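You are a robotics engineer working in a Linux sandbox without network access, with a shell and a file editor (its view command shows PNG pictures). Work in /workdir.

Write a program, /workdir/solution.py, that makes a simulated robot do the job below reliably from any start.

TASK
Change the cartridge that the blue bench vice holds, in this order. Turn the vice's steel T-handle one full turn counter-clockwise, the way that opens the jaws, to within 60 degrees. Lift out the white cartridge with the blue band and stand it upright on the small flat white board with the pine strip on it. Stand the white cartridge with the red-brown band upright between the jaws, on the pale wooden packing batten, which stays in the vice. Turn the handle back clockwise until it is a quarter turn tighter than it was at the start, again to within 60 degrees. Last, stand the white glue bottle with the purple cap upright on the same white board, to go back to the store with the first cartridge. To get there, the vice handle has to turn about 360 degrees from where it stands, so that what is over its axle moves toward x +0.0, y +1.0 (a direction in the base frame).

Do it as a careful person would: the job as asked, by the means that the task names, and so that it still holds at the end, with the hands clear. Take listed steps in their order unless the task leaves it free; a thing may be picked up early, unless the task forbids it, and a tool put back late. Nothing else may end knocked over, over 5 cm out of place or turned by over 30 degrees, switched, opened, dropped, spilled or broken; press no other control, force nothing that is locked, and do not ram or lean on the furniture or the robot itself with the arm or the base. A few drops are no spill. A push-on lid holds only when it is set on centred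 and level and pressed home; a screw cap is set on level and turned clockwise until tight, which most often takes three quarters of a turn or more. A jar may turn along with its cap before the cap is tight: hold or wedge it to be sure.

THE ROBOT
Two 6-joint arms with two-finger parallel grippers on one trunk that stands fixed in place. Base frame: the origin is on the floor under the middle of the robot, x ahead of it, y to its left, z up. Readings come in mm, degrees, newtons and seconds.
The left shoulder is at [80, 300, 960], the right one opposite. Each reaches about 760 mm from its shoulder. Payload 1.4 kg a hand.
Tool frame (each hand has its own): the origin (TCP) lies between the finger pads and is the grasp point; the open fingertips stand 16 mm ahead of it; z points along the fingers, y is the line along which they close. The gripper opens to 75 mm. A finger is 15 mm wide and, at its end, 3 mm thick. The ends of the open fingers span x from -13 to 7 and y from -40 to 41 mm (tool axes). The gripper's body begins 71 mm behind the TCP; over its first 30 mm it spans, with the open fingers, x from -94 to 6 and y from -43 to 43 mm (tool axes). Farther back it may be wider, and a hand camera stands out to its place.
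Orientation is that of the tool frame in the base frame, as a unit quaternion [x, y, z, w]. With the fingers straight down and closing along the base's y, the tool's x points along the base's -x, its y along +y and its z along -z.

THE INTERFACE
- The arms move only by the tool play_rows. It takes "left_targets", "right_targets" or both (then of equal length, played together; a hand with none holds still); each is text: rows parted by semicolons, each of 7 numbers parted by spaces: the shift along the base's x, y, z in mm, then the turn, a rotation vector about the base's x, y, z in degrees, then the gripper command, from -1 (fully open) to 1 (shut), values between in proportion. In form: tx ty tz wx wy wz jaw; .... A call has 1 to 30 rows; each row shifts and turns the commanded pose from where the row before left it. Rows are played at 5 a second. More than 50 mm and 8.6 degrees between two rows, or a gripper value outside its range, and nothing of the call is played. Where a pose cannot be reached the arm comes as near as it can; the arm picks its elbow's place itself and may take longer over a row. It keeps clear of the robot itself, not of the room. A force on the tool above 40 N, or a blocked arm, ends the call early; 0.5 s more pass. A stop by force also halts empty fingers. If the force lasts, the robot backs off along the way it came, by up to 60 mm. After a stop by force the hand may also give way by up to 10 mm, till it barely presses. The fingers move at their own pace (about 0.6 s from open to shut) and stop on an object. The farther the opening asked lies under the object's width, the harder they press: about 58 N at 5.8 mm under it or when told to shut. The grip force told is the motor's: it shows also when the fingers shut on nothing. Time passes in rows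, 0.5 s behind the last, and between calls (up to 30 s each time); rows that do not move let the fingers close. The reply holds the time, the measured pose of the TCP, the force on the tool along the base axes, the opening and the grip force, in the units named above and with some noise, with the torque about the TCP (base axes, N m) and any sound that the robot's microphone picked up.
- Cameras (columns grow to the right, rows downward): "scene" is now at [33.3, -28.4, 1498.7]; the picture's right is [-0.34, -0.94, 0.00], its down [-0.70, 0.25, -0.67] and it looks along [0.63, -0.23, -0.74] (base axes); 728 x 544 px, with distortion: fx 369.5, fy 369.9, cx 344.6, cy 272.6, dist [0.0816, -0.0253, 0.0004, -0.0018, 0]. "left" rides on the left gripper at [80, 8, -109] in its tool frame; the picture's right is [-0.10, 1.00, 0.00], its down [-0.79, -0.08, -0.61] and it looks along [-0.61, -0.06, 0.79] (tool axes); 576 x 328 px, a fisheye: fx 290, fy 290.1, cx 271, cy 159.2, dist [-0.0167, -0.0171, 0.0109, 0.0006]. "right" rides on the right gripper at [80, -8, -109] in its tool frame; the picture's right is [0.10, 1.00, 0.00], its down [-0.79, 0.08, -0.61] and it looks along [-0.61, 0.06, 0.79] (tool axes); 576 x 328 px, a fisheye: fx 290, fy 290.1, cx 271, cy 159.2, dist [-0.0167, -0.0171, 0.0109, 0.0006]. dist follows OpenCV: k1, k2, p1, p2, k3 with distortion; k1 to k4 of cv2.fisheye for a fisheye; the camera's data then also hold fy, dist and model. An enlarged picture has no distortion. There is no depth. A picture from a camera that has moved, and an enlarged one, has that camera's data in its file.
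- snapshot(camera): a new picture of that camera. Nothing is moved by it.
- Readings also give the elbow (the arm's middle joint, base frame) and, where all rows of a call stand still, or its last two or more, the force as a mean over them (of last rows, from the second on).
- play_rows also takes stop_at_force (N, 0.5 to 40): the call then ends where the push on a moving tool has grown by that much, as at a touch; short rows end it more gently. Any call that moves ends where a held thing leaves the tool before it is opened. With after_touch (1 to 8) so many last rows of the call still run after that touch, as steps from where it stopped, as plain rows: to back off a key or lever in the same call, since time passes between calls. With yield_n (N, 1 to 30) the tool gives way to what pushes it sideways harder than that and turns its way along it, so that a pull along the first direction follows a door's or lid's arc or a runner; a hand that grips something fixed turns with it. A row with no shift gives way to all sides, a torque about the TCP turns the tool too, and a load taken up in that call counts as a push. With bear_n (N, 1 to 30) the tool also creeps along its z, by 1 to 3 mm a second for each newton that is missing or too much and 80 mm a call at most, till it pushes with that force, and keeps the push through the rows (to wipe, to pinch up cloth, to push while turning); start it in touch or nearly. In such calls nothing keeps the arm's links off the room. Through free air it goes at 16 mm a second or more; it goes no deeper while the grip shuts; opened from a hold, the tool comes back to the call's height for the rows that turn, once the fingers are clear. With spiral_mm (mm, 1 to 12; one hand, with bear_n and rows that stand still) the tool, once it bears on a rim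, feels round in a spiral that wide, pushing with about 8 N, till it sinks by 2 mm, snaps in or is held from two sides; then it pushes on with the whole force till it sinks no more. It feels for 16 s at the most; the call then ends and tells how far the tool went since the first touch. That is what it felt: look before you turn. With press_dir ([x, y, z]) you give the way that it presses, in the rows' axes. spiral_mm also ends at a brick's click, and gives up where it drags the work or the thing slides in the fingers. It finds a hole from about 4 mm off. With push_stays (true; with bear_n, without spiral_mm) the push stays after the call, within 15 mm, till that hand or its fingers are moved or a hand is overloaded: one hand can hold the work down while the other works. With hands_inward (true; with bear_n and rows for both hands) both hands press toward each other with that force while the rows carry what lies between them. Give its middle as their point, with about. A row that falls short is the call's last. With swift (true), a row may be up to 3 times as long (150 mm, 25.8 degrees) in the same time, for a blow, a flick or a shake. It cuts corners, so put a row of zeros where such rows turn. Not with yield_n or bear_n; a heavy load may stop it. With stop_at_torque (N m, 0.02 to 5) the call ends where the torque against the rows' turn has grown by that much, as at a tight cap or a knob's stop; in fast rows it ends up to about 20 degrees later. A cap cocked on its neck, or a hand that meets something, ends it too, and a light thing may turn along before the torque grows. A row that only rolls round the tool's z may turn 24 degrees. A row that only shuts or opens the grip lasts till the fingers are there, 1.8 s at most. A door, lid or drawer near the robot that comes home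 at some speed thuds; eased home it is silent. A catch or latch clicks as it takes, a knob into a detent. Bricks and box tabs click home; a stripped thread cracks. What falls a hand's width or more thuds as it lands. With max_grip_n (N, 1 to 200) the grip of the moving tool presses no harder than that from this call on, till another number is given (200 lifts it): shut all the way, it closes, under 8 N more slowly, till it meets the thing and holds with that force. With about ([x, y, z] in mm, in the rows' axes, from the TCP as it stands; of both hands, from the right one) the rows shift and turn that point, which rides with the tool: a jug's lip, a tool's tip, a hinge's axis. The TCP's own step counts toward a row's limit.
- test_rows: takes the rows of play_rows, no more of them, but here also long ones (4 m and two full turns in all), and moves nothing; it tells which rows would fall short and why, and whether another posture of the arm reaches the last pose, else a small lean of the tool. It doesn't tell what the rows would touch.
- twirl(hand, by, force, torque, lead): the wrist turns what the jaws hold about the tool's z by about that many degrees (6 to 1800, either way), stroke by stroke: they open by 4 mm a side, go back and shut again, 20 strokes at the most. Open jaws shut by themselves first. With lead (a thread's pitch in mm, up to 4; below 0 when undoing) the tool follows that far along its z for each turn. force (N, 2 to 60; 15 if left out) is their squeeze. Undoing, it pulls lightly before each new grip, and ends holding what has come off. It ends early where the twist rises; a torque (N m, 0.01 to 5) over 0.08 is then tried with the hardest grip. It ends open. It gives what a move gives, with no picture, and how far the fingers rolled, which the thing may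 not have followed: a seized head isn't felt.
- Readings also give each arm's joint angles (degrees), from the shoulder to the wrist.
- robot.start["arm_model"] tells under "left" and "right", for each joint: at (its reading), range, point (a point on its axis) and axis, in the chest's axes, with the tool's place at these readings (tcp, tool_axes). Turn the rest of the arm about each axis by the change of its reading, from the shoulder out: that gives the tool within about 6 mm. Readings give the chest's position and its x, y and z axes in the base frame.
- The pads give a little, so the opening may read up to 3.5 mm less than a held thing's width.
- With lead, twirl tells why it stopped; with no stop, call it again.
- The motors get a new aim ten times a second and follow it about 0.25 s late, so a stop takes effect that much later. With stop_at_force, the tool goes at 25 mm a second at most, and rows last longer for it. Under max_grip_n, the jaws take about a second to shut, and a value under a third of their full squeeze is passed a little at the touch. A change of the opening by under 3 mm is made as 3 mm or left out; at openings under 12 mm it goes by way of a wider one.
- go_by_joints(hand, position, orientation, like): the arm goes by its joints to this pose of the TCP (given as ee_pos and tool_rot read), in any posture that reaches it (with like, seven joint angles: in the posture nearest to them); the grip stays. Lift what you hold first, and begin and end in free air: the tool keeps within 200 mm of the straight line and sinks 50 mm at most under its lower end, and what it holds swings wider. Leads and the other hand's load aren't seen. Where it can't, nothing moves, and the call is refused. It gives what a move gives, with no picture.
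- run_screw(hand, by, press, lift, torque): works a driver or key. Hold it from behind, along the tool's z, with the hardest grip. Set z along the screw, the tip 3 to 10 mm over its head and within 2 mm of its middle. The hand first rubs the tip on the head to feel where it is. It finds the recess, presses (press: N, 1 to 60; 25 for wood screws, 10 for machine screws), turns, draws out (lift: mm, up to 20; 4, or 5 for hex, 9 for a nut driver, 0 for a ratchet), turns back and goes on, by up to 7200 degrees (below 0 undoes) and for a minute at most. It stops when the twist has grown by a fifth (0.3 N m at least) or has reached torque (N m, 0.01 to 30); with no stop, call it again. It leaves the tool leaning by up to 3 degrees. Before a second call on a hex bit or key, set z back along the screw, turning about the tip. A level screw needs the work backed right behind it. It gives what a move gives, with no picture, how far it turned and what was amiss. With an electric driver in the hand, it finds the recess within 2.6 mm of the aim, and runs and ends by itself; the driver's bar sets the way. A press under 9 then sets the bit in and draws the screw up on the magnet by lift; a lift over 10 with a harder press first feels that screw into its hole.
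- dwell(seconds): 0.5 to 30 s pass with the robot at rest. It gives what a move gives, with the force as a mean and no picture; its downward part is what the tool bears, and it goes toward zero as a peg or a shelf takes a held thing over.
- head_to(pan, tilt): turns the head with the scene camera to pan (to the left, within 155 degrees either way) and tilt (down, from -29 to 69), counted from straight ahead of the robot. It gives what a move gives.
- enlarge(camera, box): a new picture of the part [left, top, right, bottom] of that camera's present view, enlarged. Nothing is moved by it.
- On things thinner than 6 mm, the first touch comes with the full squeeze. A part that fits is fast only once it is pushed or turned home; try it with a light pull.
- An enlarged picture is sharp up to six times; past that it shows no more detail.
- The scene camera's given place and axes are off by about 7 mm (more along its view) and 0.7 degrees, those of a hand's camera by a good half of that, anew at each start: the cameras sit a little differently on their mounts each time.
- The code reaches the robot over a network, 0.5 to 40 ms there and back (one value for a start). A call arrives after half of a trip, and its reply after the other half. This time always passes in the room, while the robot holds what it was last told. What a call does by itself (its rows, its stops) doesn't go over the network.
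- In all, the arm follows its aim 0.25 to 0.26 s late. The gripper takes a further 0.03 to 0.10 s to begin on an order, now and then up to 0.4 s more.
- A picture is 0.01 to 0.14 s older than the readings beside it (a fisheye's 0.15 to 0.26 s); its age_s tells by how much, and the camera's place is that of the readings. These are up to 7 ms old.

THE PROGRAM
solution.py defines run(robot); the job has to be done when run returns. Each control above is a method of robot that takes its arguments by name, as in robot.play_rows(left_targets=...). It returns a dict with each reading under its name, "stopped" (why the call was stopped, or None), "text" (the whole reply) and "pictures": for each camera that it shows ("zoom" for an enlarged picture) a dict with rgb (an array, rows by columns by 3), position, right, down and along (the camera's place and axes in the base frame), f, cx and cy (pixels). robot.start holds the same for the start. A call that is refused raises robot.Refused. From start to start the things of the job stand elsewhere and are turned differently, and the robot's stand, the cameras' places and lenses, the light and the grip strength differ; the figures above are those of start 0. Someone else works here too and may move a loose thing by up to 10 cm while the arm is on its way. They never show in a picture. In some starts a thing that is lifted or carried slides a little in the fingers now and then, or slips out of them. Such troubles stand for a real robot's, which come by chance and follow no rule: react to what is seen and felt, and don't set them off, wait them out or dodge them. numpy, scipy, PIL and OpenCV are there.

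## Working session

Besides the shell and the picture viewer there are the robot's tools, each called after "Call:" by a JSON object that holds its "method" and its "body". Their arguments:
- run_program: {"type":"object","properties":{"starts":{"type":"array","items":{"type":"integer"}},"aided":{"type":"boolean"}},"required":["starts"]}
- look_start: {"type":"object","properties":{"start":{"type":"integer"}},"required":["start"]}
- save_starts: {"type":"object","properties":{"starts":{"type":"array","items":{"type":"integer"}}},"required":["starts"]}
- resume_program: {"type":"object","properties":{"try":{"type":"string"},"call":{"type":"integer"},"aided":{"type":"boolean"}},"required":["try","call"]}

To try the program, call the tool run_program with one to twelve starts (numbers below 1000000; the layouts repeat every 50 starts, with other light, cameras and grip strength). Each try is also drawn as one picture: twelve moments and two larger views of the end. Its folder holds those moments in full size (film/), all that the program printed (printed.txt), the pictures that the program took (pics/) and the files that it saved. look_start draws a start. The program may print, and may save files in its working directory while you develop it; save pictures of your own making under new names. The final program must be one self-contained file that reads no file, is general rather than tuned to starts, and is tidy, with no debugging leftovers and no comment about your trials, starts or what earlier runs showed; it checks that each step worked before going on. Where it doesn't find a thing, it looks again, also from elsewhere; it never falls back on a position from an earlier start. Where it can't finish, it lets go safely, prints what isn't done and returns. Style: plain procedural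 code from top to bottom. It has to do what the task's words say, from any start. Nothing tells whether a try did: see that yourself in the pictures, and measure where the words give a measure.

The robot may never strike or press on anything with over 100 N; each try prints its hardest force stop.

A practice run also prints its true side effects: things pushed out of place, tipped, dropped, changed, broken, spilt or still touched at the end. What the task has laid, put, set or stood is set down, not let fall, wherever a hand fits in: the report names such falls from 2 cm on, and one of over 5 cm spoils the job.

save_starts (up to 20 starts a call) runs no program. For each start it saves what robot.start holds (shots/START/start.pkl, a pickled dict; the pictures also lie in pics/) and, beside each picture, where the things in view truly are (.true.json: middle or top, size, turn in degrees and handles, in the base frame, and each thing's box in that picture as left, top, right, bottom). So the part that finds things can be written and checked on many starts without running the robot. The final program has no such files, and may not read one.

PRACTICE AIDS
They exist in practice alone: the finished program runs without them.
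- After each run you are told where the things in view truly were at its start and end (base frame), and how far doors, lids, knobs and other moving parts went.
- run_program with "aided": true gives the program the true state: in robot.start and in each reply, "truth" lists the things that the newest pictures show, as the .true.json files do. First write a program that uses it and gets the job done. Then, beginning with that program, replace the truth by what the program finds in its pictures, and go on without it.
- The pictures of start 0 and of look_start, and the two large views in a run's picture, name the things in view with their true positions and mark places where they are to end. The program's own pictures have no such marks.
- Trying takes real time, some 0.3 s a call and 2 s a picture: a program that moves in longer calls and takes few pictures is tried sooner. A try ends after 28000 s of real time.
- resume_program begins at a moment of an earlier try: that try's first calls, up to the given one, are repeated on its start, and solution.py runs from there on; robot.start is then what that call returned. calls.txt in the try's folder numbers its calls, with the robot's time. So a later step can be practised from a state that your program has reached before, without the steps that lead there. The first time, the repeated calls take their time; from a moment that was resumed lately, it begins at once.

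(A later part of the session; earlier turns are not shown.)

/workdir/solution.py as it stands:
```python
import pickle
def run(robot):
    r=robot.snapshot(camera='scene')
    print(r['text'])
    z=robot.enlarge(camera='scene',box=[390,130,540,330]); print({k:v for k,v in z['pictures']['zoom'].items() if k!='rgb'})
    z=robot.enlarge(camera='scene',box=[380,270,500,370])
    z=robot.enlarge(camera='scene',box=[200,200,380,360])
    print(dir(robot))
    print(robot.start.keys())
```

```bash
cd /workdir; ls -R runs/004_start4; cat runs/004_start4/calls.txt; python3 -c "
from PIL import Image
import glob
fs=sorted(glob.glob('runs/004_start4/pics/*zoom*.png'))
ims=[Image.open(f) for f in fs]
print([i.size for i in ims])
W=Image.new('RGB',(sum(i.size[0] for i in ims),max(i.size[1] for i in ims)))
x=0
for i in ims: W.paste(i,(x,0)); x+=i.size[0]
W.save('v/a.png')
"
```

```text
runs/004_start4:
calls.txt
film
film.png
pics
printed.txt
solution.py

runs/004_start4/film:
00_0s.png
01_0s.png
02_0s.png
03_0s.png
04_0s.png
05_0s.png
06_0s.png
07_0s.png
08_0s.png
09_0s.png
10_0s.png
11_0s.png

runs/004_start4/pics:
000_left.json
000_left.png
000_right.json
000_right.png
000_scene.json
000_scene.png
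001_scene.json
001_scene.png
002_zoom.json
002_zoom.png
003_zoom.json
003_zoom.png
004_zoom.json
004_zoom.png
1 0.1 s snapshot
2 0.1 s enlarge
3 0.1 s enlarge
4 0.2 s enlarge
[(728, 543), (728, 543), (728, 543)]
```

View /workdir/v/a.png

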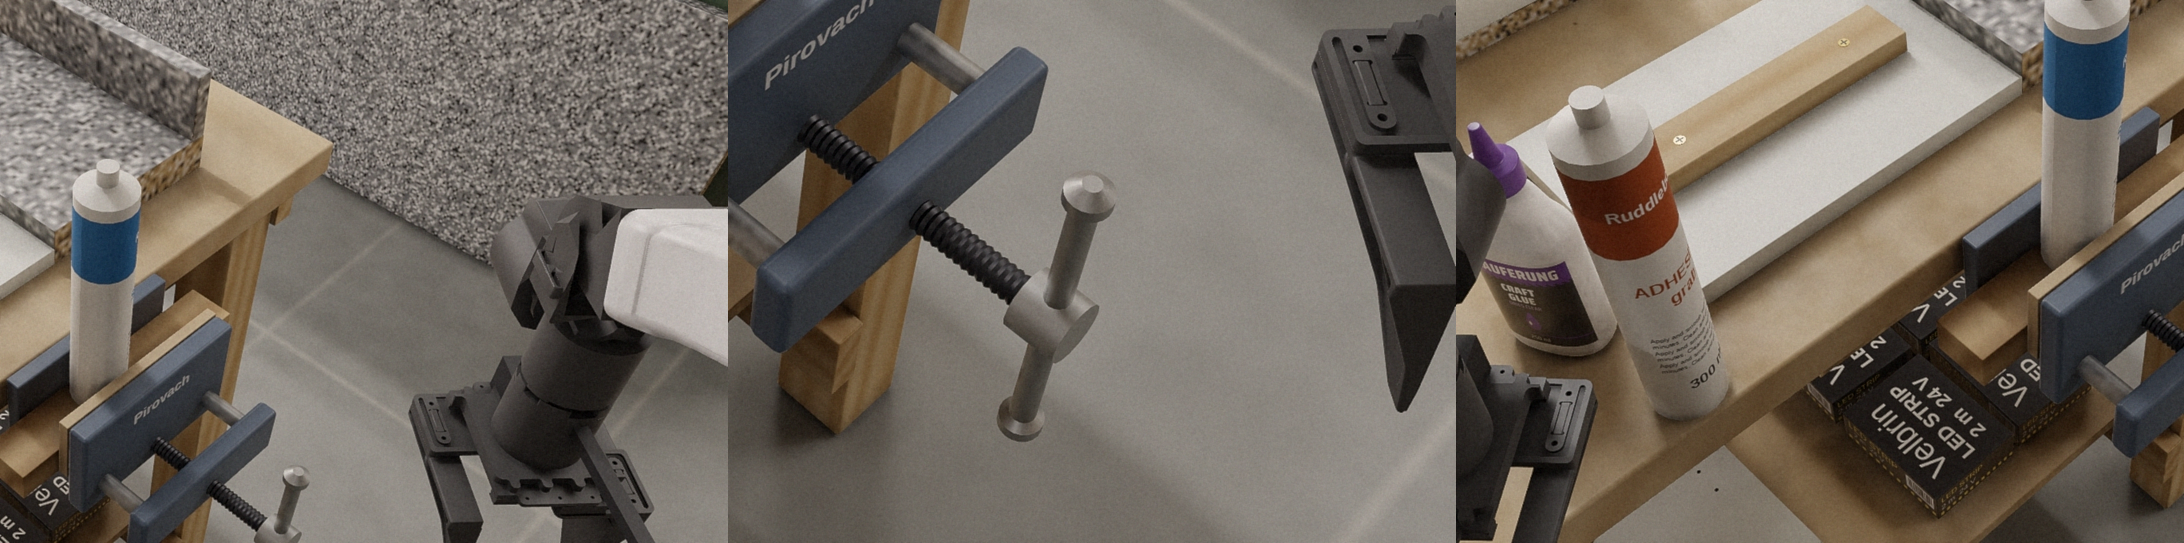

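View /workdir/runs/004_start4/film.png

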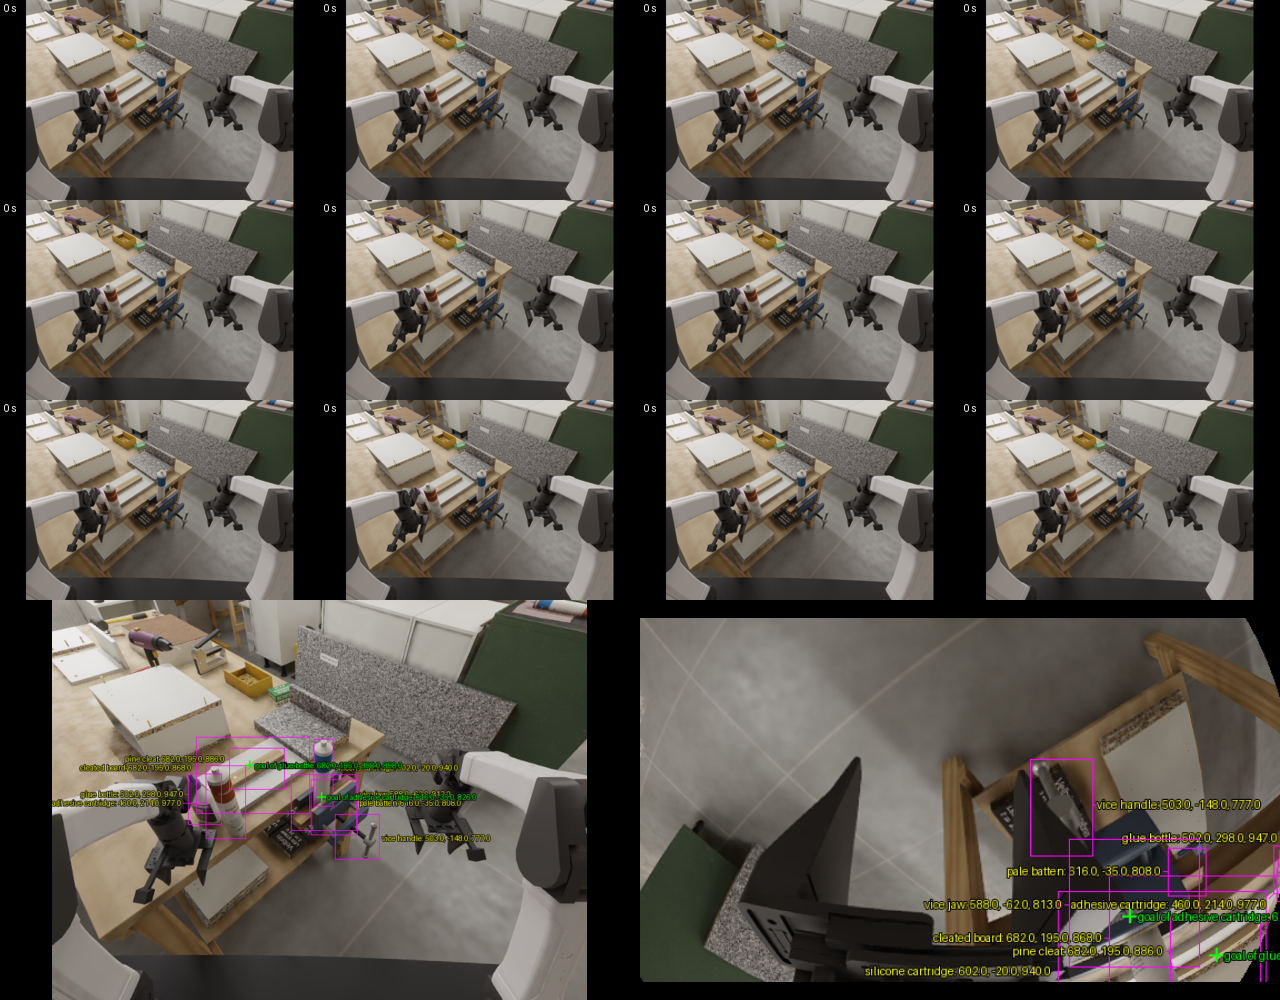

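```bash
cd /workdir; mkdir -p dev; cat > dev/k0.py <<'E'
import numpy as np, pickle
from scipy.spatial.transform import Rotation as Rot
def poe(m,q):
    R=np.eye(3);p=np.zeros(3);pts=[];axs=[]
    for i in range(7):
        a=np.array(m['axis'][i]);c=np.array(m['point'][i])
        pts.append(R@c+p);axs.append(R@a)
        if np.linalg.norm(a)==0: continue
        Ri=Rot.from_rotvec(a/np.linalg.norm(a)*np.radians(q[i]-m['at'][i])).as_matrix()
        p=R@(c-Ri@c)+p;R=R@Ri
    return R@np.array(m['tcp'])+p,R@np.array(m['tool_axes']).T,np.array(pts),np.array(axs)
if __name__=='__main__':
    np.set_printoptions(precision=2,suppress=True)
    for s in [0,1,7,12]:
        d=pickle.load(open(f'shots/{s}/start.pkl','rb'))
        for h in ['left','right']:
            p,R,pts,axs=poe(d['arm_model'][h],[0,0,0,90,0,90,0])
            print(s,h,p,R.ravel(),'\n',pts.ravel(),'\n',axs.ravel(), d['arm_model'][h]['at'])
E
python3 dev/k0.py
```

```text
0 left [565.37 299.95 279.95] [-0.  0.  1. -0.  1. -0. -1. -0. -0.] 
 [ 60.   300.   -40.9   80.   299.98   0.    80.   299.98   0.    80.01
 299.94 263.95 325.02 299.97 324.03 399.04 300.02 363.52 434.32 299.95
 324.03] 
 [ 0.  0. -1.  0.  1.  0.  0.  0.  0.  0.  1.  0.  0.  1.  0.  0. -0.  1.
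 -1.  0.  0.] [0.22, 26.65, 0.0, 93.12, 59.76, 90.35, -0.29]
0 right [ 565.34 -300.01  279.99] [ 0. -0.  1. -0.  1.  0. -1. -0.  0.] 
 [  60.   -300.    -40.9    80.   -299.93    0.     80.   -299.93    0.
   80.03 -300.03  263.99  325.04 -299.98  323.99  399.02 -299.94  363.45
  434.34 -300.01  323.99] 
 [ 0.  0.  1. -0.  1.  0.  0.  0.  0. -0.  1.  0. -0.  1.  0.  0.  0. -1.
  1.  0.  0.] [-0.2, 26.81, 0.0, 93.25, 59.68, 89.61, -0.3]
1 left [565.2  300.01 280.01] [ 0.  0.  1.  0.  1. -0. -1.  0.  0.] 
 [ 60.   300.   -40.9   80.   300.01   0.    80.   300.01   0.    79.95
 299.99 263.95 324.96 300.03 323.94 398.89 300.06 363.5  434.26 300.01
 323.99] 
 [ 0.  0. -1. -0.  1.  0.  0.  0.  0. -0.  1. -0. -0.  1. -0. -0. -0.  1.
 -1.  0. -0.] [-0.25, 26.76, 0.0, 93.3, 59.6, 89.55, -0.3]
1 right [ 565.36 -299.97  280.01] [-0.  0.  1.  0.  1. -0. -1.  0. -0.] 
 [  60.   -300.    -40.9    80.   -299.99    0.     80.   -299.99    0.
   79.99 -300.01  263.99  324.96 -299.97  324.01  398.96 -300.03  363.57
  434.27 -300.02  324.02] 
 [ 0.  0.  1. -0.  1.  0.  0.  0.  0. -0.  1.  0. -0.  1.  0.  0. -0. -1.
  1. -0. -0.] [0.25, 26.82, 0.0, 93.39, 60.53, 89.58, -0.39]
7 left [565.28 299.96 279.94] [-0. -0.  1.  0.  1.  0. -1.  0. -0.] 
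 [ 60.   300.   -40.9   80.   299.94   0.    80.   299.94   0.    80.05
 299.98 263.99 324.99 299.97 323.97 399.02 299.95 363.53 434.3  300.03
 324.01] 
 [ 0.  0. -1. -0.  1.  0.  0.  0.  0. -0.  1.  0. -0.  1.  0.  0.  0.  1.
 -1. -0.  0.] [-0.17, 26.71, 0.0, 93.14, 60.12, 90.39, -0.28]
7 right [ 565.26 -300.02  280.05] [ 0. -0.  1. -0.  1.  0. -1.  0.  0.] 
 [  60.   -300.    -40.9    79.95 -299.99    0.     79.95 -299.99    0.
   79.94 -299.96  264.03  324.93 -299.99  324.06  398.99 -299.96  363.59
  434.25 -299.98  324.09] 
 [ 0.  0.  1. -0.  1.  0.  0.  0.  0. -0.  1.  0. -0.  1.  0.  0. -0. -1.
  1.  0.  0.] [-61.91, 23.3, 0.0, 97.22, 58.39, 89.82, -62.33]
12 left [565.31 299.91 279.96] [-0.  0.  1. -0.  1. -0. -1. -0. -0.] 
 [ 60.   300.   -40.9   80.   299.96   0.    80.   299.96   0.    80.05
 299.94 263.99 324.98 300.   324.01 399.04 299.93 363.55 434.29 299.93
 324.04] 
 [ 0.  0. -1.  0.  1.  0.  0.  0.  0.  0.  1. -0.  0.  1.  0.  0. -0.  1.
 -1.  0.  0.] [0.18, 26.71, 0.0, 93.15, 59.63, 90.27, -0.34]
12 right [ 565.28 -299.99  279.99] [-0. -0.  1.  0.  1.  0. -1.  0.  0.] 
 [  60.   -300.    -40.9    79.95 -299.96    0.     79.95 -299.96    0.
   79.96 -300.    264.06  325.04 -299.97  324.02  399.01 -300.05  363.44
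  434.26 -300.03  324.  ] 
 [ 0.  0.  1.  0.  1.  0.  0.  0.  0.  0.  1.  0.  0.  1. -0.  0. -0. -1.
  1.  0.  0.] [-62.01, 23.31, 0.0, 97.21, 58.37, 90.44, -61.92]
```

```bash
cd /workdir; cat > dev/kin.py <<'E'
import numpy as np
from scipy.spatial.transform import Rotation as Rot
SIDE={'left':1,'right':-1}
UPPER,FORE,FORE_UP,LINK,HAND,OFFSET=264.0,245.0,60.0,74.0,166.3,44.0
def rx(a): c,s=np.cos(a),np.sin(a); return np.array([[1,0,0],[0,c,-s],[0,s,c]])
def ry(a): c,s=np.cos(a),np.sin(a); return np.array([[c,0,s],[0,1,0],[-s,0,c]])
def rz(a): c,s=np.cos(a),np.sin(a); return np.array([[c,-s,0],[s,c,0],[0,0,1]])
def canon(hand,j):
    s=SIDE[hand]
    return np.array([-s*j[0],j[1],j[3],j[4],s*(j[5]-90),-s*j[6]],float)
def uncanon(hand,q):
    s=SIDE[hand]
    return [-s*q[0],q[1],0.0,q[2],q[3],90+s*q[4],-s*q[5]]
def limits(hand):
    lo=np.array([-148 if hand=='right' else -173,-88,2,-88,-88,-118.]);hi=np.array([173 if hand=='right' else 148,118,175,88,88,118.])
    return lo,hi
def fk(hand,q,full=False):
    a=np.radians(q)
    R1=rz(a[0]); S=np.array([60,300*SIDE[hand],960.])+R1@[20,0,0]
    R2=R1@ry(a[1]); E=S+R2@[0,0,UPPER]
    R3=R2@ry(a[2]); P=E+R3@[-FORE_UP,0,FORE]
    R4=R3@ry(a[3]); W=P+R4@[0,0,LINK]
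    R5=R4@rx(-a[4]); R=R5@rz(a[5])
    T=W+R@[OFFSET,0,HAND]
    if full: return T,R,[S,S,E,P,W,W],[np.array([0,0,1.]),R1[:,1],R1[:,1],R1[:,1],-R4[:,0],R[:,2]]
    return T,R
def ik(hand,T,R,margin=0.0):
    W=np.asarray(T)-R@[OFFSET,0,HAND]
    d=W-[60,300*SIDE[hand],960.]
    lo,hi=limits(hand);out=[]
    for back in (0,1):
        yaw=np.arctan2(d[1],d[0])+np.pi*back
        yaw=(yaw+np.pi)%(2*np.pi)-np.pi
        M=rz(yaw).T@R; w=rz(yaw).T@d
        wy=np.arcsin(np.clip(M[1,2],-1,1)); phi=np.arctan2(M[0,2],M[2,2])
        N=(ry(phi)@rx(-wy)).T@M; roll=np.arctan2(N[1,0],N[0,0])
        px=w[0]-20-LINK*np.sin(phi); pz=w[2]-LINK*np.cos(phi)
        L=np.hypot(FORE,FORE_UP); c=(px*px+pz*pz-UPPER**2-L*L)/(2*UPPER*L)
        if abs(c)>1: continue
        bend=np.arccos(c); el=bend+np.arctan2(FORE_UP,FORE)
        sh=np.arctan2(px,pz)-np.arctan2(L*np.sin(bend),UPPER+L*np.cos(bend))
        sh=(sh+np.pi)%(2*np.pi)-np.pi
        wp=(phi-sh-el+np.pi)%(2*np.pi)-np.pi
        q=np.degrees([yaw,sh,el,wp,wy,roll])
        if np.all(q>=lo+margin) and np.all(q<=hi-margin): out.append(q)
    return out
def tool(yaw,pitch,roll=0):
    return rz(np.radians(yaw))@ry(np.radians(90+pitch))@rz(np.radians(roll))
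E
cat > dev/t1.py <<'E'
import sys;sys.path.insert(0,'dev')
from kin import *; from k0 import poe; import pickle
np.set_printoptions(precision=2,suppress=True)
d=pickle.load(open('shots/7/start.pkl','rb'))
rng=np.random.default_rng(0)
for h in SIDE:
    for k in range(3):
        q=rng.uniform([-60,0,30,-60,-60,-100],[60,60,150,60,60,100])
        p,R,_,_=poe(d['arm_model'][h],uncanon(h,q));T,R2=fk(h,q)
        print(p+[0,0,960]-T,np.abs(R-R2).max(),[x-q for x in ik(h,T,R2)])
for hub,yaw in [((175,-510),0),((175,-560),0),((225,-460),0),((225,-510),0),((275,-460),0),((275,-510),0),((325,-210),0),((484,-166),45),((555,-237),45),((555,-166),45)]:
    for h in SIDE:
        s=''
        for p in range(0,100,10):
            ok=[bool(ik(h,np.array([*hub,777.]),tool(yaw,p,r))) for r in (-90,-45,0,45,90)]
            s+=f' {p}:'+''.join('x' if o else '.' for o in ok)
        print(hub,h[0],s)
E
python3 dev/t1.py
```

```text
[ 0.05  0.04 -0.16] 6.840184946765859e-05 [array([-0.,  0., -0.,  0.,  0.,  0.])]
[ 0.11 -0.03 -0.02] 7.548748333852107e-05 [array([-0.,  0.,  0., -0.,  0., -0.])]
[ 0.02 -0.06 -0.04] 8.097565258428918e-05 [array([ 0., -0.,  0.,  0., -0.,  0.])]
[-0.04  0.01  0.1 ] 0.00010851631819575047 [array([ 0., -0.,  0.,  0., -0., -0.])]
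[-0.08 -0.04  0.03] 0.00010673109228953592 [array([-0.,  0.,  0., -0., -0., -0.])]
[-0.01 -0.05  0.09] 0.00013474207978370067 [array([ 0.,  0., -0.,  0., -0.,  0.])]
(175, -510) l  0:..... 10:..... 20:..... 30:..... 40:..... 50:..... 60:..... 70:..... 80:..... 90:.....
(175, -510) r  0:x.... 10:...xx 20:..xxx 30:..xxx 40:..xxx 50:..xxx 60:.xxxx 70:.xxxx 80:.xxxx 90:.xxxx
(175, -560) l  0:..... 10:..... 20:..... 30:..... 40:..... 50:..... 60:..... 70:..... 80:..... 90:.....
(175, -560) r  0:x.... 10:...xx 20:..xxx 30:..xxx 40:..xxx 50:..xxx 60:..xxx 70:.xxxx 80:.xxxx 90:.xxxx
(225, -460) l  0:..... 10:..... 20:..... 30:..... 40:..... 50:..... 60:..... 70:..... 80:..... 90:.....
(225, -460) r  0:..... 10:..xxx 20:.xxxx 30:..xxx 40:.xxxx 50:.xxxx 60:.xxxx 70:.xxxx 80:.xxxx 90:.xxxx
(225, -510) l  0:..... 10:..... 20:..... 30:..... 40:..... 50:..... 60:..... 70:..... 80:..... 90:.....
(225, -510) r  0:..... 10:..xxx 20:.xxxx 30:.xxxx 40:.xxxx 50:.xxxx 60:.xxxx 70:.xxxx 80:.xxxx 90:.xxxx
(275, -460) l  0:..... 10:..... 20:..... 30:..... 40:..... 50:..... 60:..... 70:..... 80:..... 90:.....
(275, -460) r  0:..... 10:..... 20:..xxx 30:.xxxx 40:.xxxx 50:.xxxx 60:.xxxx 70:.xxxx 80:.xxxx 90:.xxxx
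(275, -510) l  0:..... 10:..... 20:..... 30:..... 40:..... 50:..... 60:..... 70:..... 80:..... 90:.....
(275, -510) r  0:..... 10:..xxx 20:.xxxx 30:.xxxx 40:.xxxx 50:.xxxx 60:.xxxx 70:.xxxx 80:.xxxx 90:.xxxx
(325, -210) l  0:xxxxx 10:.xxxx 20:.xxxx 30:.xxx. 40:.xx.. 50:.xx.. 60:.x... 70:.x... 80:..... 90:.....
(325, -210) r  0:..... 10:..... 20:..... 30:xxx.. 40:xxxx. 50:xxxxx 60:xxxxx 70:xxxxx 80:xxxxx 90:xxxxx
(484, -166) l  0:..... 10:..... 20:..... 30:..... 40:..... 50:..... 60:..... 70:..... 80:..... 90:.....
(484, -166) r  0:..... 10:...xx 20:xxxxx 30:xxxxx 40:xxxxx 50:xxxxx 60:xxxxx 70:xxxxx 80:xxxxx 90:xxxxx
(555, -237) l  0:..... 10:..... 20:..... 30:..... 40:..... 50:..... 60:..... 70:..... 80:..... 90:.....
(555, -237) r  0:..... 10:xxxxx 20:xxxxx 30:xxxxx 40:.xxxx 50:.xxxx 60:.xxxx 70:.xxxx 80:.xxxx 90:.x..x
(555, -166) l  0:..... 10:..... 20:..... 30:..... 40:..... 50:..... 60:..... 70:..... 80:..... 90:.....
(555, -166) r  0:..... 10:xxxxx 20:xxxxx 30:xxxxx 40:xxxxx 50:xxxxx 60:xxxxx 70:xxxxx 80:xxxxx 90:xx...
```

```bash
cd /workdir; cat > dev/e1.py <<'E'
import pickle,time
LOG=[]
def rows_text(rows): return '; '.join(' '.join(f'{x:.3f}' for x in r) for r in rows)
def call(robot,name,**k):
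    t=time.time()
    r=getattr(robot,name)(**k)
    LOG.append((name,k,{a:b for a,b in r.items() if a!='pictures'}))
    print(name,'real %.1f'%(time.time()-t),'t',r.get('time_s'),r.get('stopped'),list(r.get('pictures',{})),r.get('right_ee_pos'),r.get('right_ft_force'),canon('right',r['right_joint angles']) if 'right_joint angles' in r else '')
    return r
def run(robot):
    np.set_printoptions(precision=2,suppress=True)
    h='right'
    z=[0,0,0,0,0,0,-1]
    r=call(robot,'play_rows',right_targets=rows_text([z]*3)); print(r['text'])
    r=call(robot,'play_rows',right_targets=rows_text([z]*3))
    for k in range(3): r=call(robot,'play_rows',right_targets=rows_text([[0,0,40,0,0,0,-1]]+[z]*2))
    for k in range(6): r=call(robot,'play_rows',right_targets=rows_text([[0,0,-2,0,0,0,-1]]+[z]*2))
    for k in range(6): r=call(robot,'play_rows',right_targets=rows_text([[0,2,0,0,0,0,-1]]+[z]*2))
    for k in range(6): r=call(robot,'play_rows',right_targets=rows_text([[0,-2,0,0,0,0,-1]]+[z]*2))
    r=call(robot,'test_rows',right_targets='-300 0 -200 0 0 0 -1'); print(r['text'],r.keys())
    r=call(robot,'test_rows',right_targets='900 0 0 0 0 0 -1'); print(r['text'])
    T=np.array([480,-330,1100.]);R=tool(0,0)
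    r=call(robot,'go_by_joints',hand=h,position=list(T),orientation=list(Rot.from_matrix(R).as_quat()),like=uncanon(h,ik(h,T,R)[0])); print(r['text'])
    r=call(robot,'head_to',pan=-38,tilt=38);print(r['text'])
    call(robot,'enlarge',camera='scene',box=[230,170,490,370])
    R=tool(0,0,90)
    r=call(robot,'go_by_joints',hand=h,position=list(T),orientation=list(Rot.from_matrix(R).as_quat()),like=uncanon(h,ik(h,T,R)[0]))
    call(robot,'enlarge',camera='scene',box=[230,170,490,370])
    T=np.array([420,-300,1100.]);R=tool(55,40,0)
    r=call(robot,'go_by_joints',hand=h,position=list(T),orientation=list(Rot.from_matrix(R).as_quat()),like=uncanon(h,ik(h,T,R)[0]))
    call(robot,'enlarge',camera='scene',box=[230,170,490,370])
    r=call(robot,'play_rows',right_targets=rows_text([[0,0,0,0,0,0,1]]*3))
    call(robot,'enlarge',camera='scene',box=[230,170,490,370])
    pickle.dump(LOG,open('log.pkl','wb'))
E
cat dev/kin.py dev/e1.py > solution.py
```

```text
(no output)
```

Call:
{"method": "run_program", "body": {"starts": [2], "aided": true}}

```text
start 2: the program ran to its end; ended at 33 s after 34 calls; force stops 0; side effects: none; picture: runs/005_start2/film.png
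truly, at the start (base frame, mm): vice handle middle [574.0, -218.0, 777.0], turned to 720.0 degrees (shut 0.0, open 4900.0); silicone cartridge middle [672.0, -91.0, 940.0], turned 45.0 degrees; cleated board middle [720.0, 157.0, 868.0], turned 135.0 degrees; adhesive cartridge middle [395.0, 293.0, 977.0], turned 66.0 degrees; pale batten middle [687.0, -105.0, 808.0], turned 45.0 degrees; glue bottle middle [539.0, 284.0, 947.0], turned -101.0 degrees; vice jaw middle [659.0, -133.0, 813.0], slid to 6.0 (shut -2.0, open 55.0); pine cleat middle [720.0, 157.0, 886.0], turned 135.0 degrees
truly, at the end (base frame, mm): vice handle middle [574.0, -218.0, 777.0], turned to 720.0 degrees (shut 0.0, open 4900.0); silicone cartridge middle [672.0, -91.0, 940.0], turned 45.0 degrees; cleated board middle [720.0, 157.0, 868.0], turned 135.0 degrees; adhesive cartridge middle [395.0, 293.0, 977.0], turned 66.0 degrees; pale batten middle [687.0, -105.0, 808.0], turned 45.0 degrees; glue bottle middle [539.0, 284.0, 947.0], turned -101.0 degrees; vice jaw middle [659.0, -133.0, 813.0], slid to 6.0 (shut -2.0, open 55.0); pine cleat middle [720.0, 157.0, 886.0], turned 135.0 degrees
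truly, parts that move: vice handle turns from 0 (shut) to 4900 (open) degrees: 720 at the start, 720 to 720 on the way, 720 at the end; vice jaw slides from -2 (shut) to 55 (open) mm: 6 at the start, 6 to 6 on the way, 6 at the end
'right hand would fall short', 'truth', 'pictures'])
test_rows real 0.2 t None None [] None None 
right hand would fall short: row 1 (row 1: joint 4 at its end (1 is at the shoulder); short by 864.0 mm and 0.0 degrees; no clear posture reaches the last pose from here)
go_by_joints real 2.5 t 27.1 None [] [481.9, -329.1, 1098.3] [5.4, 0.1, 0.9] [ -6.6 -17.5 136.4 -28.1   6.6   0.1]
time_s: 27.1
left_ee_pos: [379.0, 410.1, 885.9]
left_tool_rot: [0.0, 1.0, -0.002, 0.005]
left_ft_force: [0.1, 0.4, -0.5]
left_ft_torque: [0.0, 0.04, 0.01]
left_gripper_width: 75.0
left_grasp_force: 0.0
left_joint angles: [-17.1, 25.9, 0.0, 94.2, 59.4, 89.6, -17.1]
left_elbow: [188.9, 339.9, 1198.0]
right_ee_pos: [481.9, -329.1, 1098.3]
right_tool_rot: [0.001, 0.712, 0.001, 0.702]
right_ft_force: [5.4, 0.1, 0.9]
right_ft_torque: [0.05, 0.12, -0.04]
right_gripper_width: 75.0
right_grasp_force: 0.0
right_joint angles: [-6.6, -17.5, 0.0, 136.4, -28.1, 83.4, 0.1]
right_elbow: [1.2, -293.0, 1212.1]
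chest position: [-0.1, 0.1, 960.0]
chest axes: [[1.0, -0.0001, 0.0], [0.0001, 1.0, 0.0], [0.0, 0.0, 1.0]]
head pan, tilt: [14.8, 57.0]
head_to real 2.7 t 28.8 None [] [481.4, -329.5, 1097.2] [4.1, -0.1, 1.2] [ -6.6 -17.5 136.9 -28.8   6.6   0.1]
time_s: 28.8
left_ee_pos: [379.0, 410.2, 885.9]
left_tool_rot: [0.0, 1.0, -0.002, 0.005]
left_ft_force: [-0.3, 0.3, 0.2]
left_ft_torque: [0.0, 0.0, 0.03]
left_gripper_width: 75.0
left_grasp_force: 0.0
left_joint angles: [-17.1, 25.9, 0.0, 94.2, 59.4, 89.6, -17.1]
left_elbow: [188.9, 339.9, 1198.0]
right_ee_pos: [481.4, -329.5, 1097.2]
right_tool_rot: [0.001, 0.711, 0.001, 0.704]
right_ft_force: [4.1, -0.1, 1.2]
right_ft_torque: [0.01, 0.06, -0.02]
right_gripper_width: 75.0
right_grasp_force: 0.1
right_joint angles: [-6.6, -17.5, 0.0, 136.9, -28.8, 83.4, 0.1]
right_elbow: [1.2, -293.0, 1212.1]
chest position: [-0.1, 0.1, 960.0]
chest axes: [[1.0, 0.0, 0.0], [0.0, 1.0, 0.0], [0.0, 0.0, 1.0]]
head pan, tilt: [-38.1, 37.9]
enlarge real 1.1 t None None ['zoom'] None None 
go_by_joints real 2.3 t 30.1 None [] [480.2, -329.4, 1103.3] [0.5, 1.1, 3.0] [-16.  -11.8 142.8 -41.2  15.9  89.7]
enlarge real 0.7 t None None ['zoom'] None None 
go_by_joints real 2.9 t 31.7 None [] [418.9, -302.1, 1098.3] [-5.8, 4.0, -5.3] [-15.2   5.8  78.2  73.6  45.5 -60.3]
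enlarge real 0.7 t None None ['zoom'] None None 
play_rows real 2.7 t 33.3 None [] [420.1, -300.4, 1099.9] [0.9, -1.1, 1.5] [-15.    6.2  77.5  73.9  45.8 -60.1]
enlarge real 0.6 t None None ['zoom'] None None
```

```bash
cd /workdir; grep -E "^(play_rows|test_rows|right hand|pict)" runs/005_start2/printed.txt; ls runs/005_start2 runs/005_start2/pics | head -30; cat > dev/mont.py <<'E'
import sys
from PIL import Image
def mont(fs,out,cols=3,scale=1.0):
    ims=[Image.open(f).convert('RGB') if isinstance(f,str) else f for f in fs]
    ims=[i.resize((int(i.size[0]*scale),int(i.size[1]*scale)),Image.LANCZOS) for i in ims]
    w=max(i.size[0] for i in ims);h=max(i.size[1] for i in ims)
    W=Image.new('RGB',(w*min(cols,len(ims)),h*((len(ims)+cols-1)//cols)))
    for k,i in enumerate(ims): W.paste(i,((k%cols)*w,(k//cols)*h))
    W.save(out)
if __name__=='__main__': mont(sys.argv[3:],'v/a.png',int(sys.argv[1]),float(sys.argv[2]))
E
python3 dev/mont.py 2 1 runs/005_start2/pics/*zoom.png
```

```text
play_rows real 1.9 t 1.2 None [] [398.5, -302.5, 884.3] [0.1, 0.2, 0.0] [-0.2 26.8 93.3 59.6 -0.3 -0.2]
play_rows real 1.9 t 2.3 None [] [398.5, -302.5, 884.3] [-0.2, -1.1, -0.2] [-0.2 26.8 93.3 59.6 -0.3 -0.2]
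play_rows real 1.8 t 3.4 None [] [397.2, -302.8, 918.1] [0.2, 0.6, -2.2] [-0.3 25.6 87.2 67.7 -0.3 -0.2]
play_rows real 1.8 t 4.5 None [] [397.9, -302.5, 959.8] [-0.1, 0.6, -1.7] [-0.2 24.8 79.  76.5 -0.3 -0.2]
play_rows real 1.9 t 5.6 None [] [396.9, -302.8, 1004.3] [-5.2, -0.4, -3.5] [-0.3 24.8 68.6 86.1 -0.3 -0.3]
play_rows real 2.4 t 6.7 None [] [397.3, -302.8, 1004.2] [-1.0, 0.1, 0.7] [-0.3 24.8 68.6 86.  -0.3 -0.3]
play_rows real 1.9 t 7.8 None [] [398.3, -302.7, 1003.7] [1.1, -0.8, 1.3] [-0.3 24.8 68.7 85.7 -0.3 -0.3]
play_rows real 2.1 t 9.0 None [] [398.1, -302.6, 1000.7] [0.8, -0.2, 2.0] [-0.2 24.8 69.4 85.2 -0.3 -0.3]
play_rows real 1.8 t 10.1 None [] [398.4, -303.0, 998.6] [1.2, 0.8, 2.2] [-0.3 24.8 69.9 84.7 -0.3 -0.3]
play_rows real 1.9 t 11.2 None [] [398.2, -302.8, 996.7] [1.1, 0.5, 1.1] [-0.3 24.8 70.3 84.4 -0.3 -0.3]
play_rows real 2.1 t 12.3 None [] [398.5, -302.4, 994.0] [2.1, 0.8, 1.8] [-0.3 24.8 70.9 83.8 -0.3 -0.3]
play_rows real 2.2 t 13.4 None [] [398.4, -301.5, 993.9] [1.7, -0.5, 0.5] [-0.1 24.8 70.9 83.8 -0.3 -0.1]
play_rows real 2.2 t 14.5 None [] [398.2, -299.5, 993.9] [2.2, -0.6, 2.0] [ 0.2 24.8 71.  83.8 -0.3  0.1]
play_rows real 1.9 t 15.7 None [] [398.1, -297.5, 993.6] [1.6, -0.2, 1.9] [ 0.5 24.8 71.  83.8 -0.3  0.4]
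play_rows real 1.8 t 16.8 None [] [398.2, -295.6, 992.9] [1.4, -0.9, 1.3] [ 0.8 24.8 71.2 83.6 -0.3  0.7]
play_rows real 2.2 t 17.9 None [] [398.1, -293.7, 992.8] [1.3, -0.6, 0.6] [ 1.1 24.8 71.2 83.6 -0.3  1. ]
play_rows real 1.8 t 19.0 None [] [397.9, -291.8, 992.9] [-0.9, -0.8, 0.3] [ 1.4 24.8 71.2 83.7 -0.3  1.2]
play_rows real 1.8 t 20.1 None [] [397.9, -292.7, 992.7] [0.9, -0.7, 0.4] [ 1.2 24.8 71.3 83.6 -0.3  1.2]
play_rows real 1.8 t 21.2 None [] [398.1, -293.6, 992.9] [0.9, 0.2, -0.1] [ 1.1 24.8 71.2 83.7 -0.3  1.1]
play_rows real 1.8 t 22.3 None [] [398.4, -294.8, 992.8] [1.2, -0.1, 0.7] [ 0.9 24.8 71.2 83.6 -0.3  0.9]
play_rows real 2.1 t 23.4 None [] [398.2, -296.7, 992.5] [2.5, 1.0, 1.8] [ 0.6 24.8 71.3 83.6 -0.3  0.7]
play_rows real 1.8 t 24.6 None [] [398.0, -298.9, 992.5] [-0.7, 0.9, -0.7] [ 0.3 24.8 71.3 83.6 -0.3  0.4]
play_rows real 1.8 t 25.7 None [] [398.1, -301.1, 992.7] [-1.7, 0.7, -2.0] [ 0.  24.8 71.3 83.6 -0.3  0.1]
test_rows real 0.1 t None None [] None None 
right hand would fall short: row 1 (row 1: the arm would meet the robot's body; short by 151.0 mm and 0.0 degrees; no clear posture reaches the last pose from here) dict_keys(['stopped', 'text', 'right hand would fall short', 'truth', 'pictures'])
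test_rows real 0.2 t None None [] None None 
right hand would fall short: row 1 (row 1: joint 4 at its end (1 is at the shoulder); short by 864.0 mm and 0.0 degrees; no clear posture reaches the last pose from here)
play_rows real 2.7 t 33.3 None [] [420.1, -300.4, 1099.9] [0.9, -1.1, 1.5] [-15.    6.2  77.5  73.9  45.8 -60.1]
runs/005_start2:
calls.txt
film
film.png
log.pkl
pics
printed.txt
solution.py

runs/005_start2/pics:
000_left.json
000_left.png
000_right.json
000_right.png
000_scene.json
000_scene.png
033_zoom.json
033_zoom.png
035_zoom.json
035_zoom.png
037_zoom.json
037_zoom.png
039_zoom.json
039_zoom.png
```

View /workdir/v/a.png

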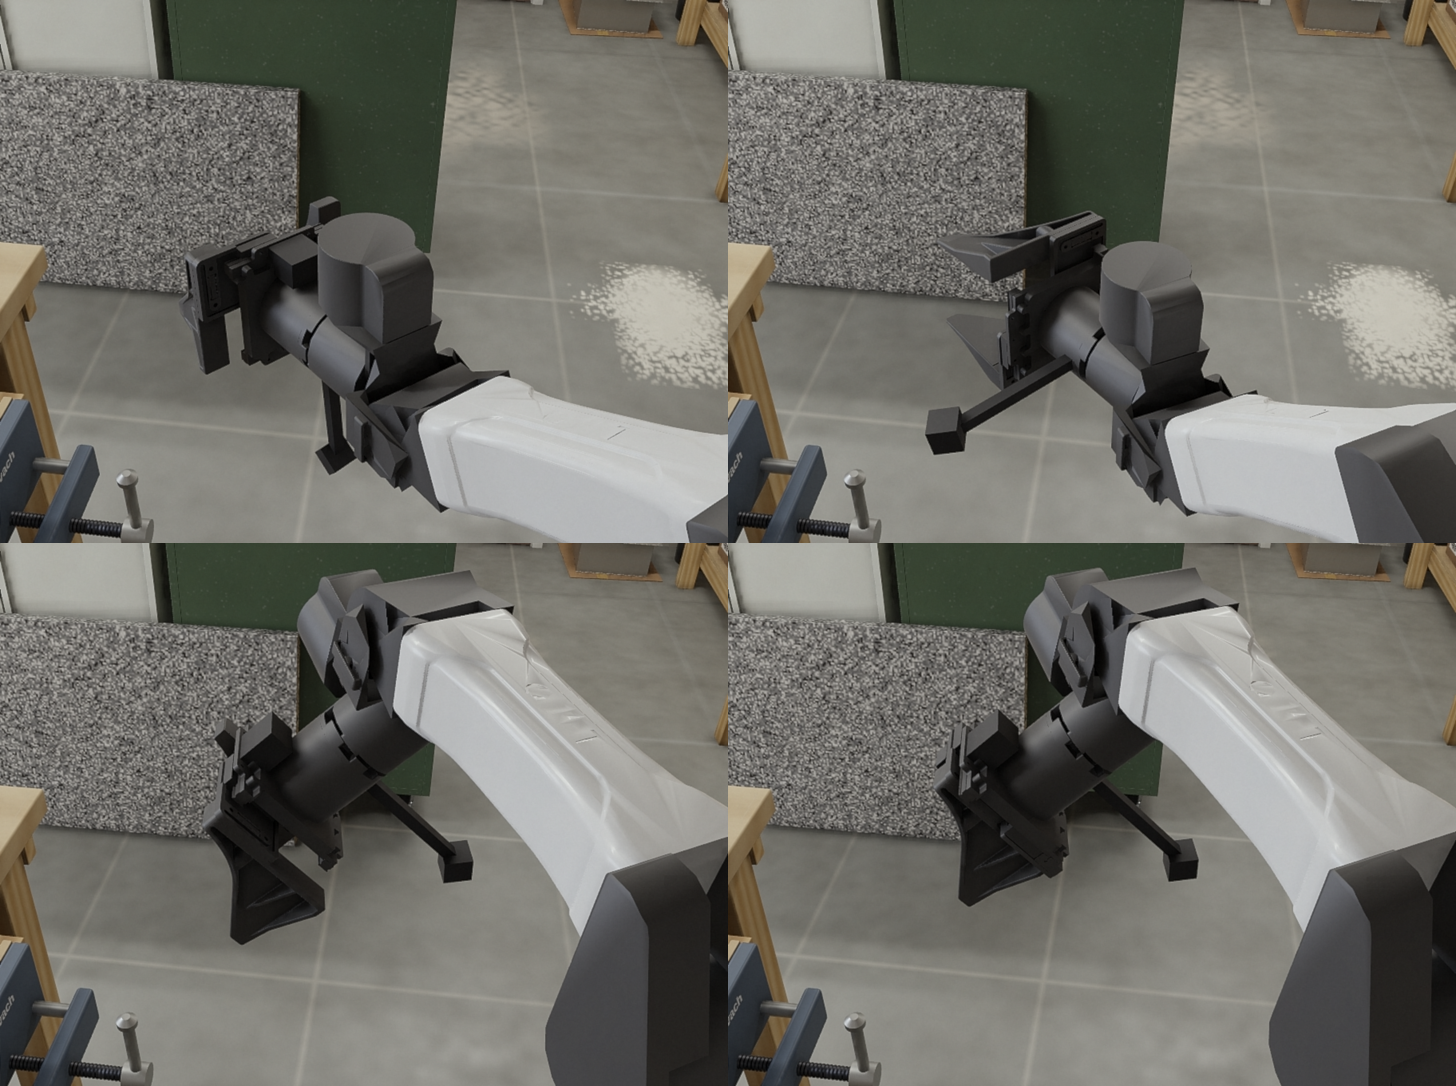

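```bash
cd /workdir; cat > dev/cam.py <<'E'
def project(pic,P):
    d=np.asarray(P,float)-pic['position']
    x,y,z=d@pic['right'],d@pic['down'],d@pic['along']
    k=pic.get('dist')
    if pic.get('model')=='fisheye':
        r=np.maximum(np.hypot(x,y),1e-9);t=np.arctan2(r,z);t2=t*t
        s=t*(1+t2*(k[0]+t2*(k[1]+t2*(k[2]+t2*k[3]))))/r
        a,b=x*s,y*s
    else:
        z=np.maximum(z,1e-6);a,b=x/z,y/z
        if k is not None and len(k):
            r2=a*a+b*b;s=1+r2*(k[0]+r2*(k[1]+r2*k[4]))
            a,b=a*s+2*k[2]*a*b+k[3]*(r2+2*a*a),b*s+k[2]*(r2+2*b*b)+2*k[3]*a*b
    return np.stack([pic['f']*a+pic['cx'],pic.get('fy',pic['f'])*b+pic['cy']],-1)
def ray(pic,px):
    px=np.asarray(px,float)
    a0=(px[...,0]-pic['cx'])/pic['f'];b0=(px[...,1]-pic['cy'])/pic.get('fy',pic['f'])
    k=pic.get('dist');a,b,c=a0,b0,np.ones_like(a0)
    if pic.get('model')=='fisheye':
        r=np.maximum(np.hypot(a0,b0),1e-9);t=r
        for _ in range(8):
            t2=t*t;t=r/(1+t2*(k[0]+t2*(k[1]+t2*(k[2]+t2*k[3]))))
        a,b,c=a0*np.sin(t)/r,b0*np.sin(t)/r,np.cos(t)
    elif k is not None and len(k):
        for _ in range(12):
            r2=a*a+b*b;s=1+r2*(k[0]+r2*(k[1]+r2*k[4]))
            a,b=(a0-2*k[2]*a*b-k[3]*(r2+2*a*a))/s,(b0-k[2]*(r2+2*b*b)-2*k[3]*a*b)/s
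    d=a[...,None]*pic['right']+b[...,None]*pic['down']+c[...,None]*pic['along']
    return d/np.linalg.norm(d,axis=-1,keepdims=True)
def on_level(pic,px,z):
    d=ray(pic,px)
    return pic['position']+d*((z-pic['position'][2])/d[...,2])[...,None]
E
cat > dev/e2.py <<'E'
import pickle,time
LOG=[]
def rows_text(rows): return '; '.join(' '.join(f'{x:.3f}' for x in r) for r in rows)
def call(robot,name,**k):
    t=time.time()
    r=getattr(robot,name)(**k)
    LOG.append((name,k,r))
    print(name,'real %.1f'%(time.time()-t),'t',r.get('time_s'),r.get('stopped'),list(r.get('pictures',{})),r.get('right_ee_pos'),r.get('right_ft_force'),canon('right',r['right_joint angles']) if 'right_joint angles' in r else '')
    return r
def run(robot):
    np.set_printoptions(precision=2,suppress=True)
    h='right'
    r=call(robot,'play_rows',right_targets=rows_text([[0,0,30,0,0,0,-1]]*3))
    r=call(robot,'head_to',pan=-40,tilt=35)
    pic=call(robot,'snapshot',camera='scene')['pictures']['scene']
    T=np.array([430,-330,1150.])
    for axis,sg,jaw in [(1,1,-1),(0,1,-1),(0,1,1),(1,-1,0),(0,-1,-1)]:
        best=None
        d=T-pic['position'];d/=np.linalg.norm(d)
        for a in range(0,360,10):
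            e=np.cross(d,[0,0,1]);e/=np.linalg.norm(e);f=np.cross(d,e)
            z=np.cos(np.radians(a))*e+np.sin(np.radians(a))*f
            R=np.stack([np.cross(sg*d,z),sg*d,z],1) if axis==1 else np.stack([sg*d,np.cross(z,sg*d),z],1)
            for q in ik(h,T,R,3):
                c=abs(q[4])+abs(q[3])*.5
                if best is None or c<best[0]: best=(c,R,q)
        if best is None: print('none',axis,sg);continue
        _,R,q=best
        try: r=call(robot,'go_by_joints',hand=h,position=list(T),orientation=list(Rot.from_matrix(R).as_quat()),like=uncanon(h,q))
        except robot.Refused as e: print(e);continue
        r=call(robot,'play_rows',right_targets=rows_text([[0,0,0,0,0,0,jaw]]*3))
        c=project(pic,T-70*R[:,2]);w=120
        call(robot,'enlarge',camera='scene',box=[int(c[0]-w),int(c[1]-w*.75),int(c[0]+w),int(c[1]+w*.75)])
        call(robot,'snapshot',camera='right')
    T=np.array([400,-300,1000.]);R=tool(0,80)
    r=call(robot,'go_by_joints',hand=h,position=list(T),orientation=list(Rot.from_matrix(R).as_quat()),like=uncanon(h,ik(h,T,R)[0]))
    T=np.array([400,-300,880.]);R=tool(0,90)
    r=call(robot,'go_by_joints',hand=h,position=list(T),orientation=list(Rot.from_matrix(R).as_quat()),like=uncanon(h,ik(h,T,R)[0]))
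    for y in (-600,-560,-510,-460,-300,-150,0):
        for z in (700,780,830,880,950):
            for turn in (0,90,-90):
                t=robot.test_rows(right_targets=f'0 {y+300} {z-880} 0 0 {turn} -1; -400 0 0 0 0 0 -1')['text']
                print(y,z,turn,t)
    pickle.dump(LOG,open('log.pkl','wb'))
E
cat dev/kin.py dev/cam.py dev/e2.py > solution.py
```

```text
(no output)
```

Call:
{"method": "run_program", "body": {"starts": [2]}}

```text
start 2: the program ran to its end; ended at 5 s after 112 calls; force stops 0; side effects: none; picture: runs/006_start2/film.png
truly, at the start (base frame, mm): vice handle middle [574.0, -218.0, 777.0], turned to 720.0 degrees (shut 0.0, open 4900.0); silicone cartridge middle [672.0, -91.0, 940.0], turned 45.0 degrees; cleated board middle [720.0, 157.0, 868.0], turned 135.0 degrees; adhesive cartridge middle [395.0, 293.0, 977.0], turned 66.0 degrees; pale batten middle [687.0, -105.0, 808.0], turned 45.0 degrees; glue bottle middle [539.0, 284.0, 947.0], turned -101.0 degrees; vice jaw middle [659.0, -133.0, 813.0], slid to 6.0 (shut -2.0, open 55.0); pine cleat middle [720.0, 157.0, 886.0], turned 135.0 degrees
truly, at the end (base frame, mm): vice handle middle [574.0, -218.0, 777.0], turned to 720.0 degrees (shut 0.0, open 4900.0); silicone cartridge middle [672.0, -91.0, 940.0], turned 45.0 degrees; cleated board middle [720.0, 157.0, 868.0], turned 135.0 degrees; adhesive cartridge middle [395.0, 293.0, 977.0], turned 66.0 degrees; pale batten middle [687.0, -105.0, 808.0], turned 45.0 degrees; glue bottle middle [539.0, 284.0, 947.0], turned -101.0 degrees; vice jaw middle [659.0, -133.0, 813.0], slid to 6.0 (shut -2.0, open 55.0); pine cleat middle [720.0, 157.0, 886.0], turned 135.0 degrees
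truly, parts that move: vice handle turns from 0 (shut) to 4900 (open) degrees: 720 at the start, 720 to 720 on the way, 720 at the end; vice jaw slides from -2 (shut) to 55 (open) mm: 6 at the start, 6 to 6 on the way, 6 at the end
t the robot's body; short by 193.0 mm and 0.0 degrees; no clear posture reaches the last pose from here)
0 700 -90 right hand would fall short: row 1, 2 (row 1: joint 6 at its end (1 is at the shoulder); short by 25.0 mm and 6.0 degrees; no clear posture reaches the last pose from here)
0 780 0 right hand would fall short: row 2 (row 2: the arm would meet the robot's body; short by 172.0 mm and 0.0 degrees; no clear posture reaches the last pose from here)
0 780 90 right hand would fall short: row 2 (row 2: the arm would meet the robot's body; short by 228.0 mm and 0.0 degrees; no clear posture reaches the last pose from here)
0 780 -90 right hand would fall short: row 1, 2 (row 1: joint 6 at its end (1 is at the shoulder); short by 22.0 mm and 6.0 degrees; no clear posture reaches the last pose from here)
0 830 0 right hand would fall short: row 2 (row 2: the arm would meet the robot's body; short by 172.0 mm and 0.0 degrees; no clear posture reaches the last pose from here)
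0 830 90 right hand would fall short: row 2 (row 2: the arm would meet the robot's body; short by 215.0 mm and 0.0 degrees; no clear posture reaches the last pose from here)
0 830 -90 right hand would fall short: row 1, 2 (row 1: joint 6 at its end (1 is at the shoulder); short by 21.0 mm and 6.0 degrees; no clear posture reaches the last pose from here)
0 880 0 right hand would fall short: row 2 (row 2: the arm would meet the robot's body; short by 88.0 mm and 0.0 degrees; no clear posture reaches the last pose from here)
0 880 90 right hand would fall short: row 2 (row 2: the arm would meet the robot's body; short by 49.0 mm and 0.0 degrees; no clear posture reaches the last pose from here)
0 880 -90 right hand would fall short: row 1, 2 (row 1: joint 6 at its end (1 is at the shoulder); short by 21.0 mm and 6.0 degrees; no clear posture reaches the last pose from here)
0 950 0 right hand would fall short: row 1, 2 (row 1: joint 4 at its end (1 is at the shoulder); short by 30.0 mm and 0.0 degrees; no clear posture reaches the last pose from here; it does with the tool turned by [15.0, 0.0, 0.0] degrees about the base axes)
0 950 90 right hand would fall short: row 1, 2 (row 1: joint 4 at its end (1 is at the shoulder); short by 28.0 mm and 8.0 degrees; no clear posture reaches the last pose from here)
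0 950 -90 right hand would fall short: row 1, 2 (row 1: joint 6 at its end (1 is at the shoulder); short by 22.0 mm and 6.0 degrees; no clear posture reaches the last pose from here)
```

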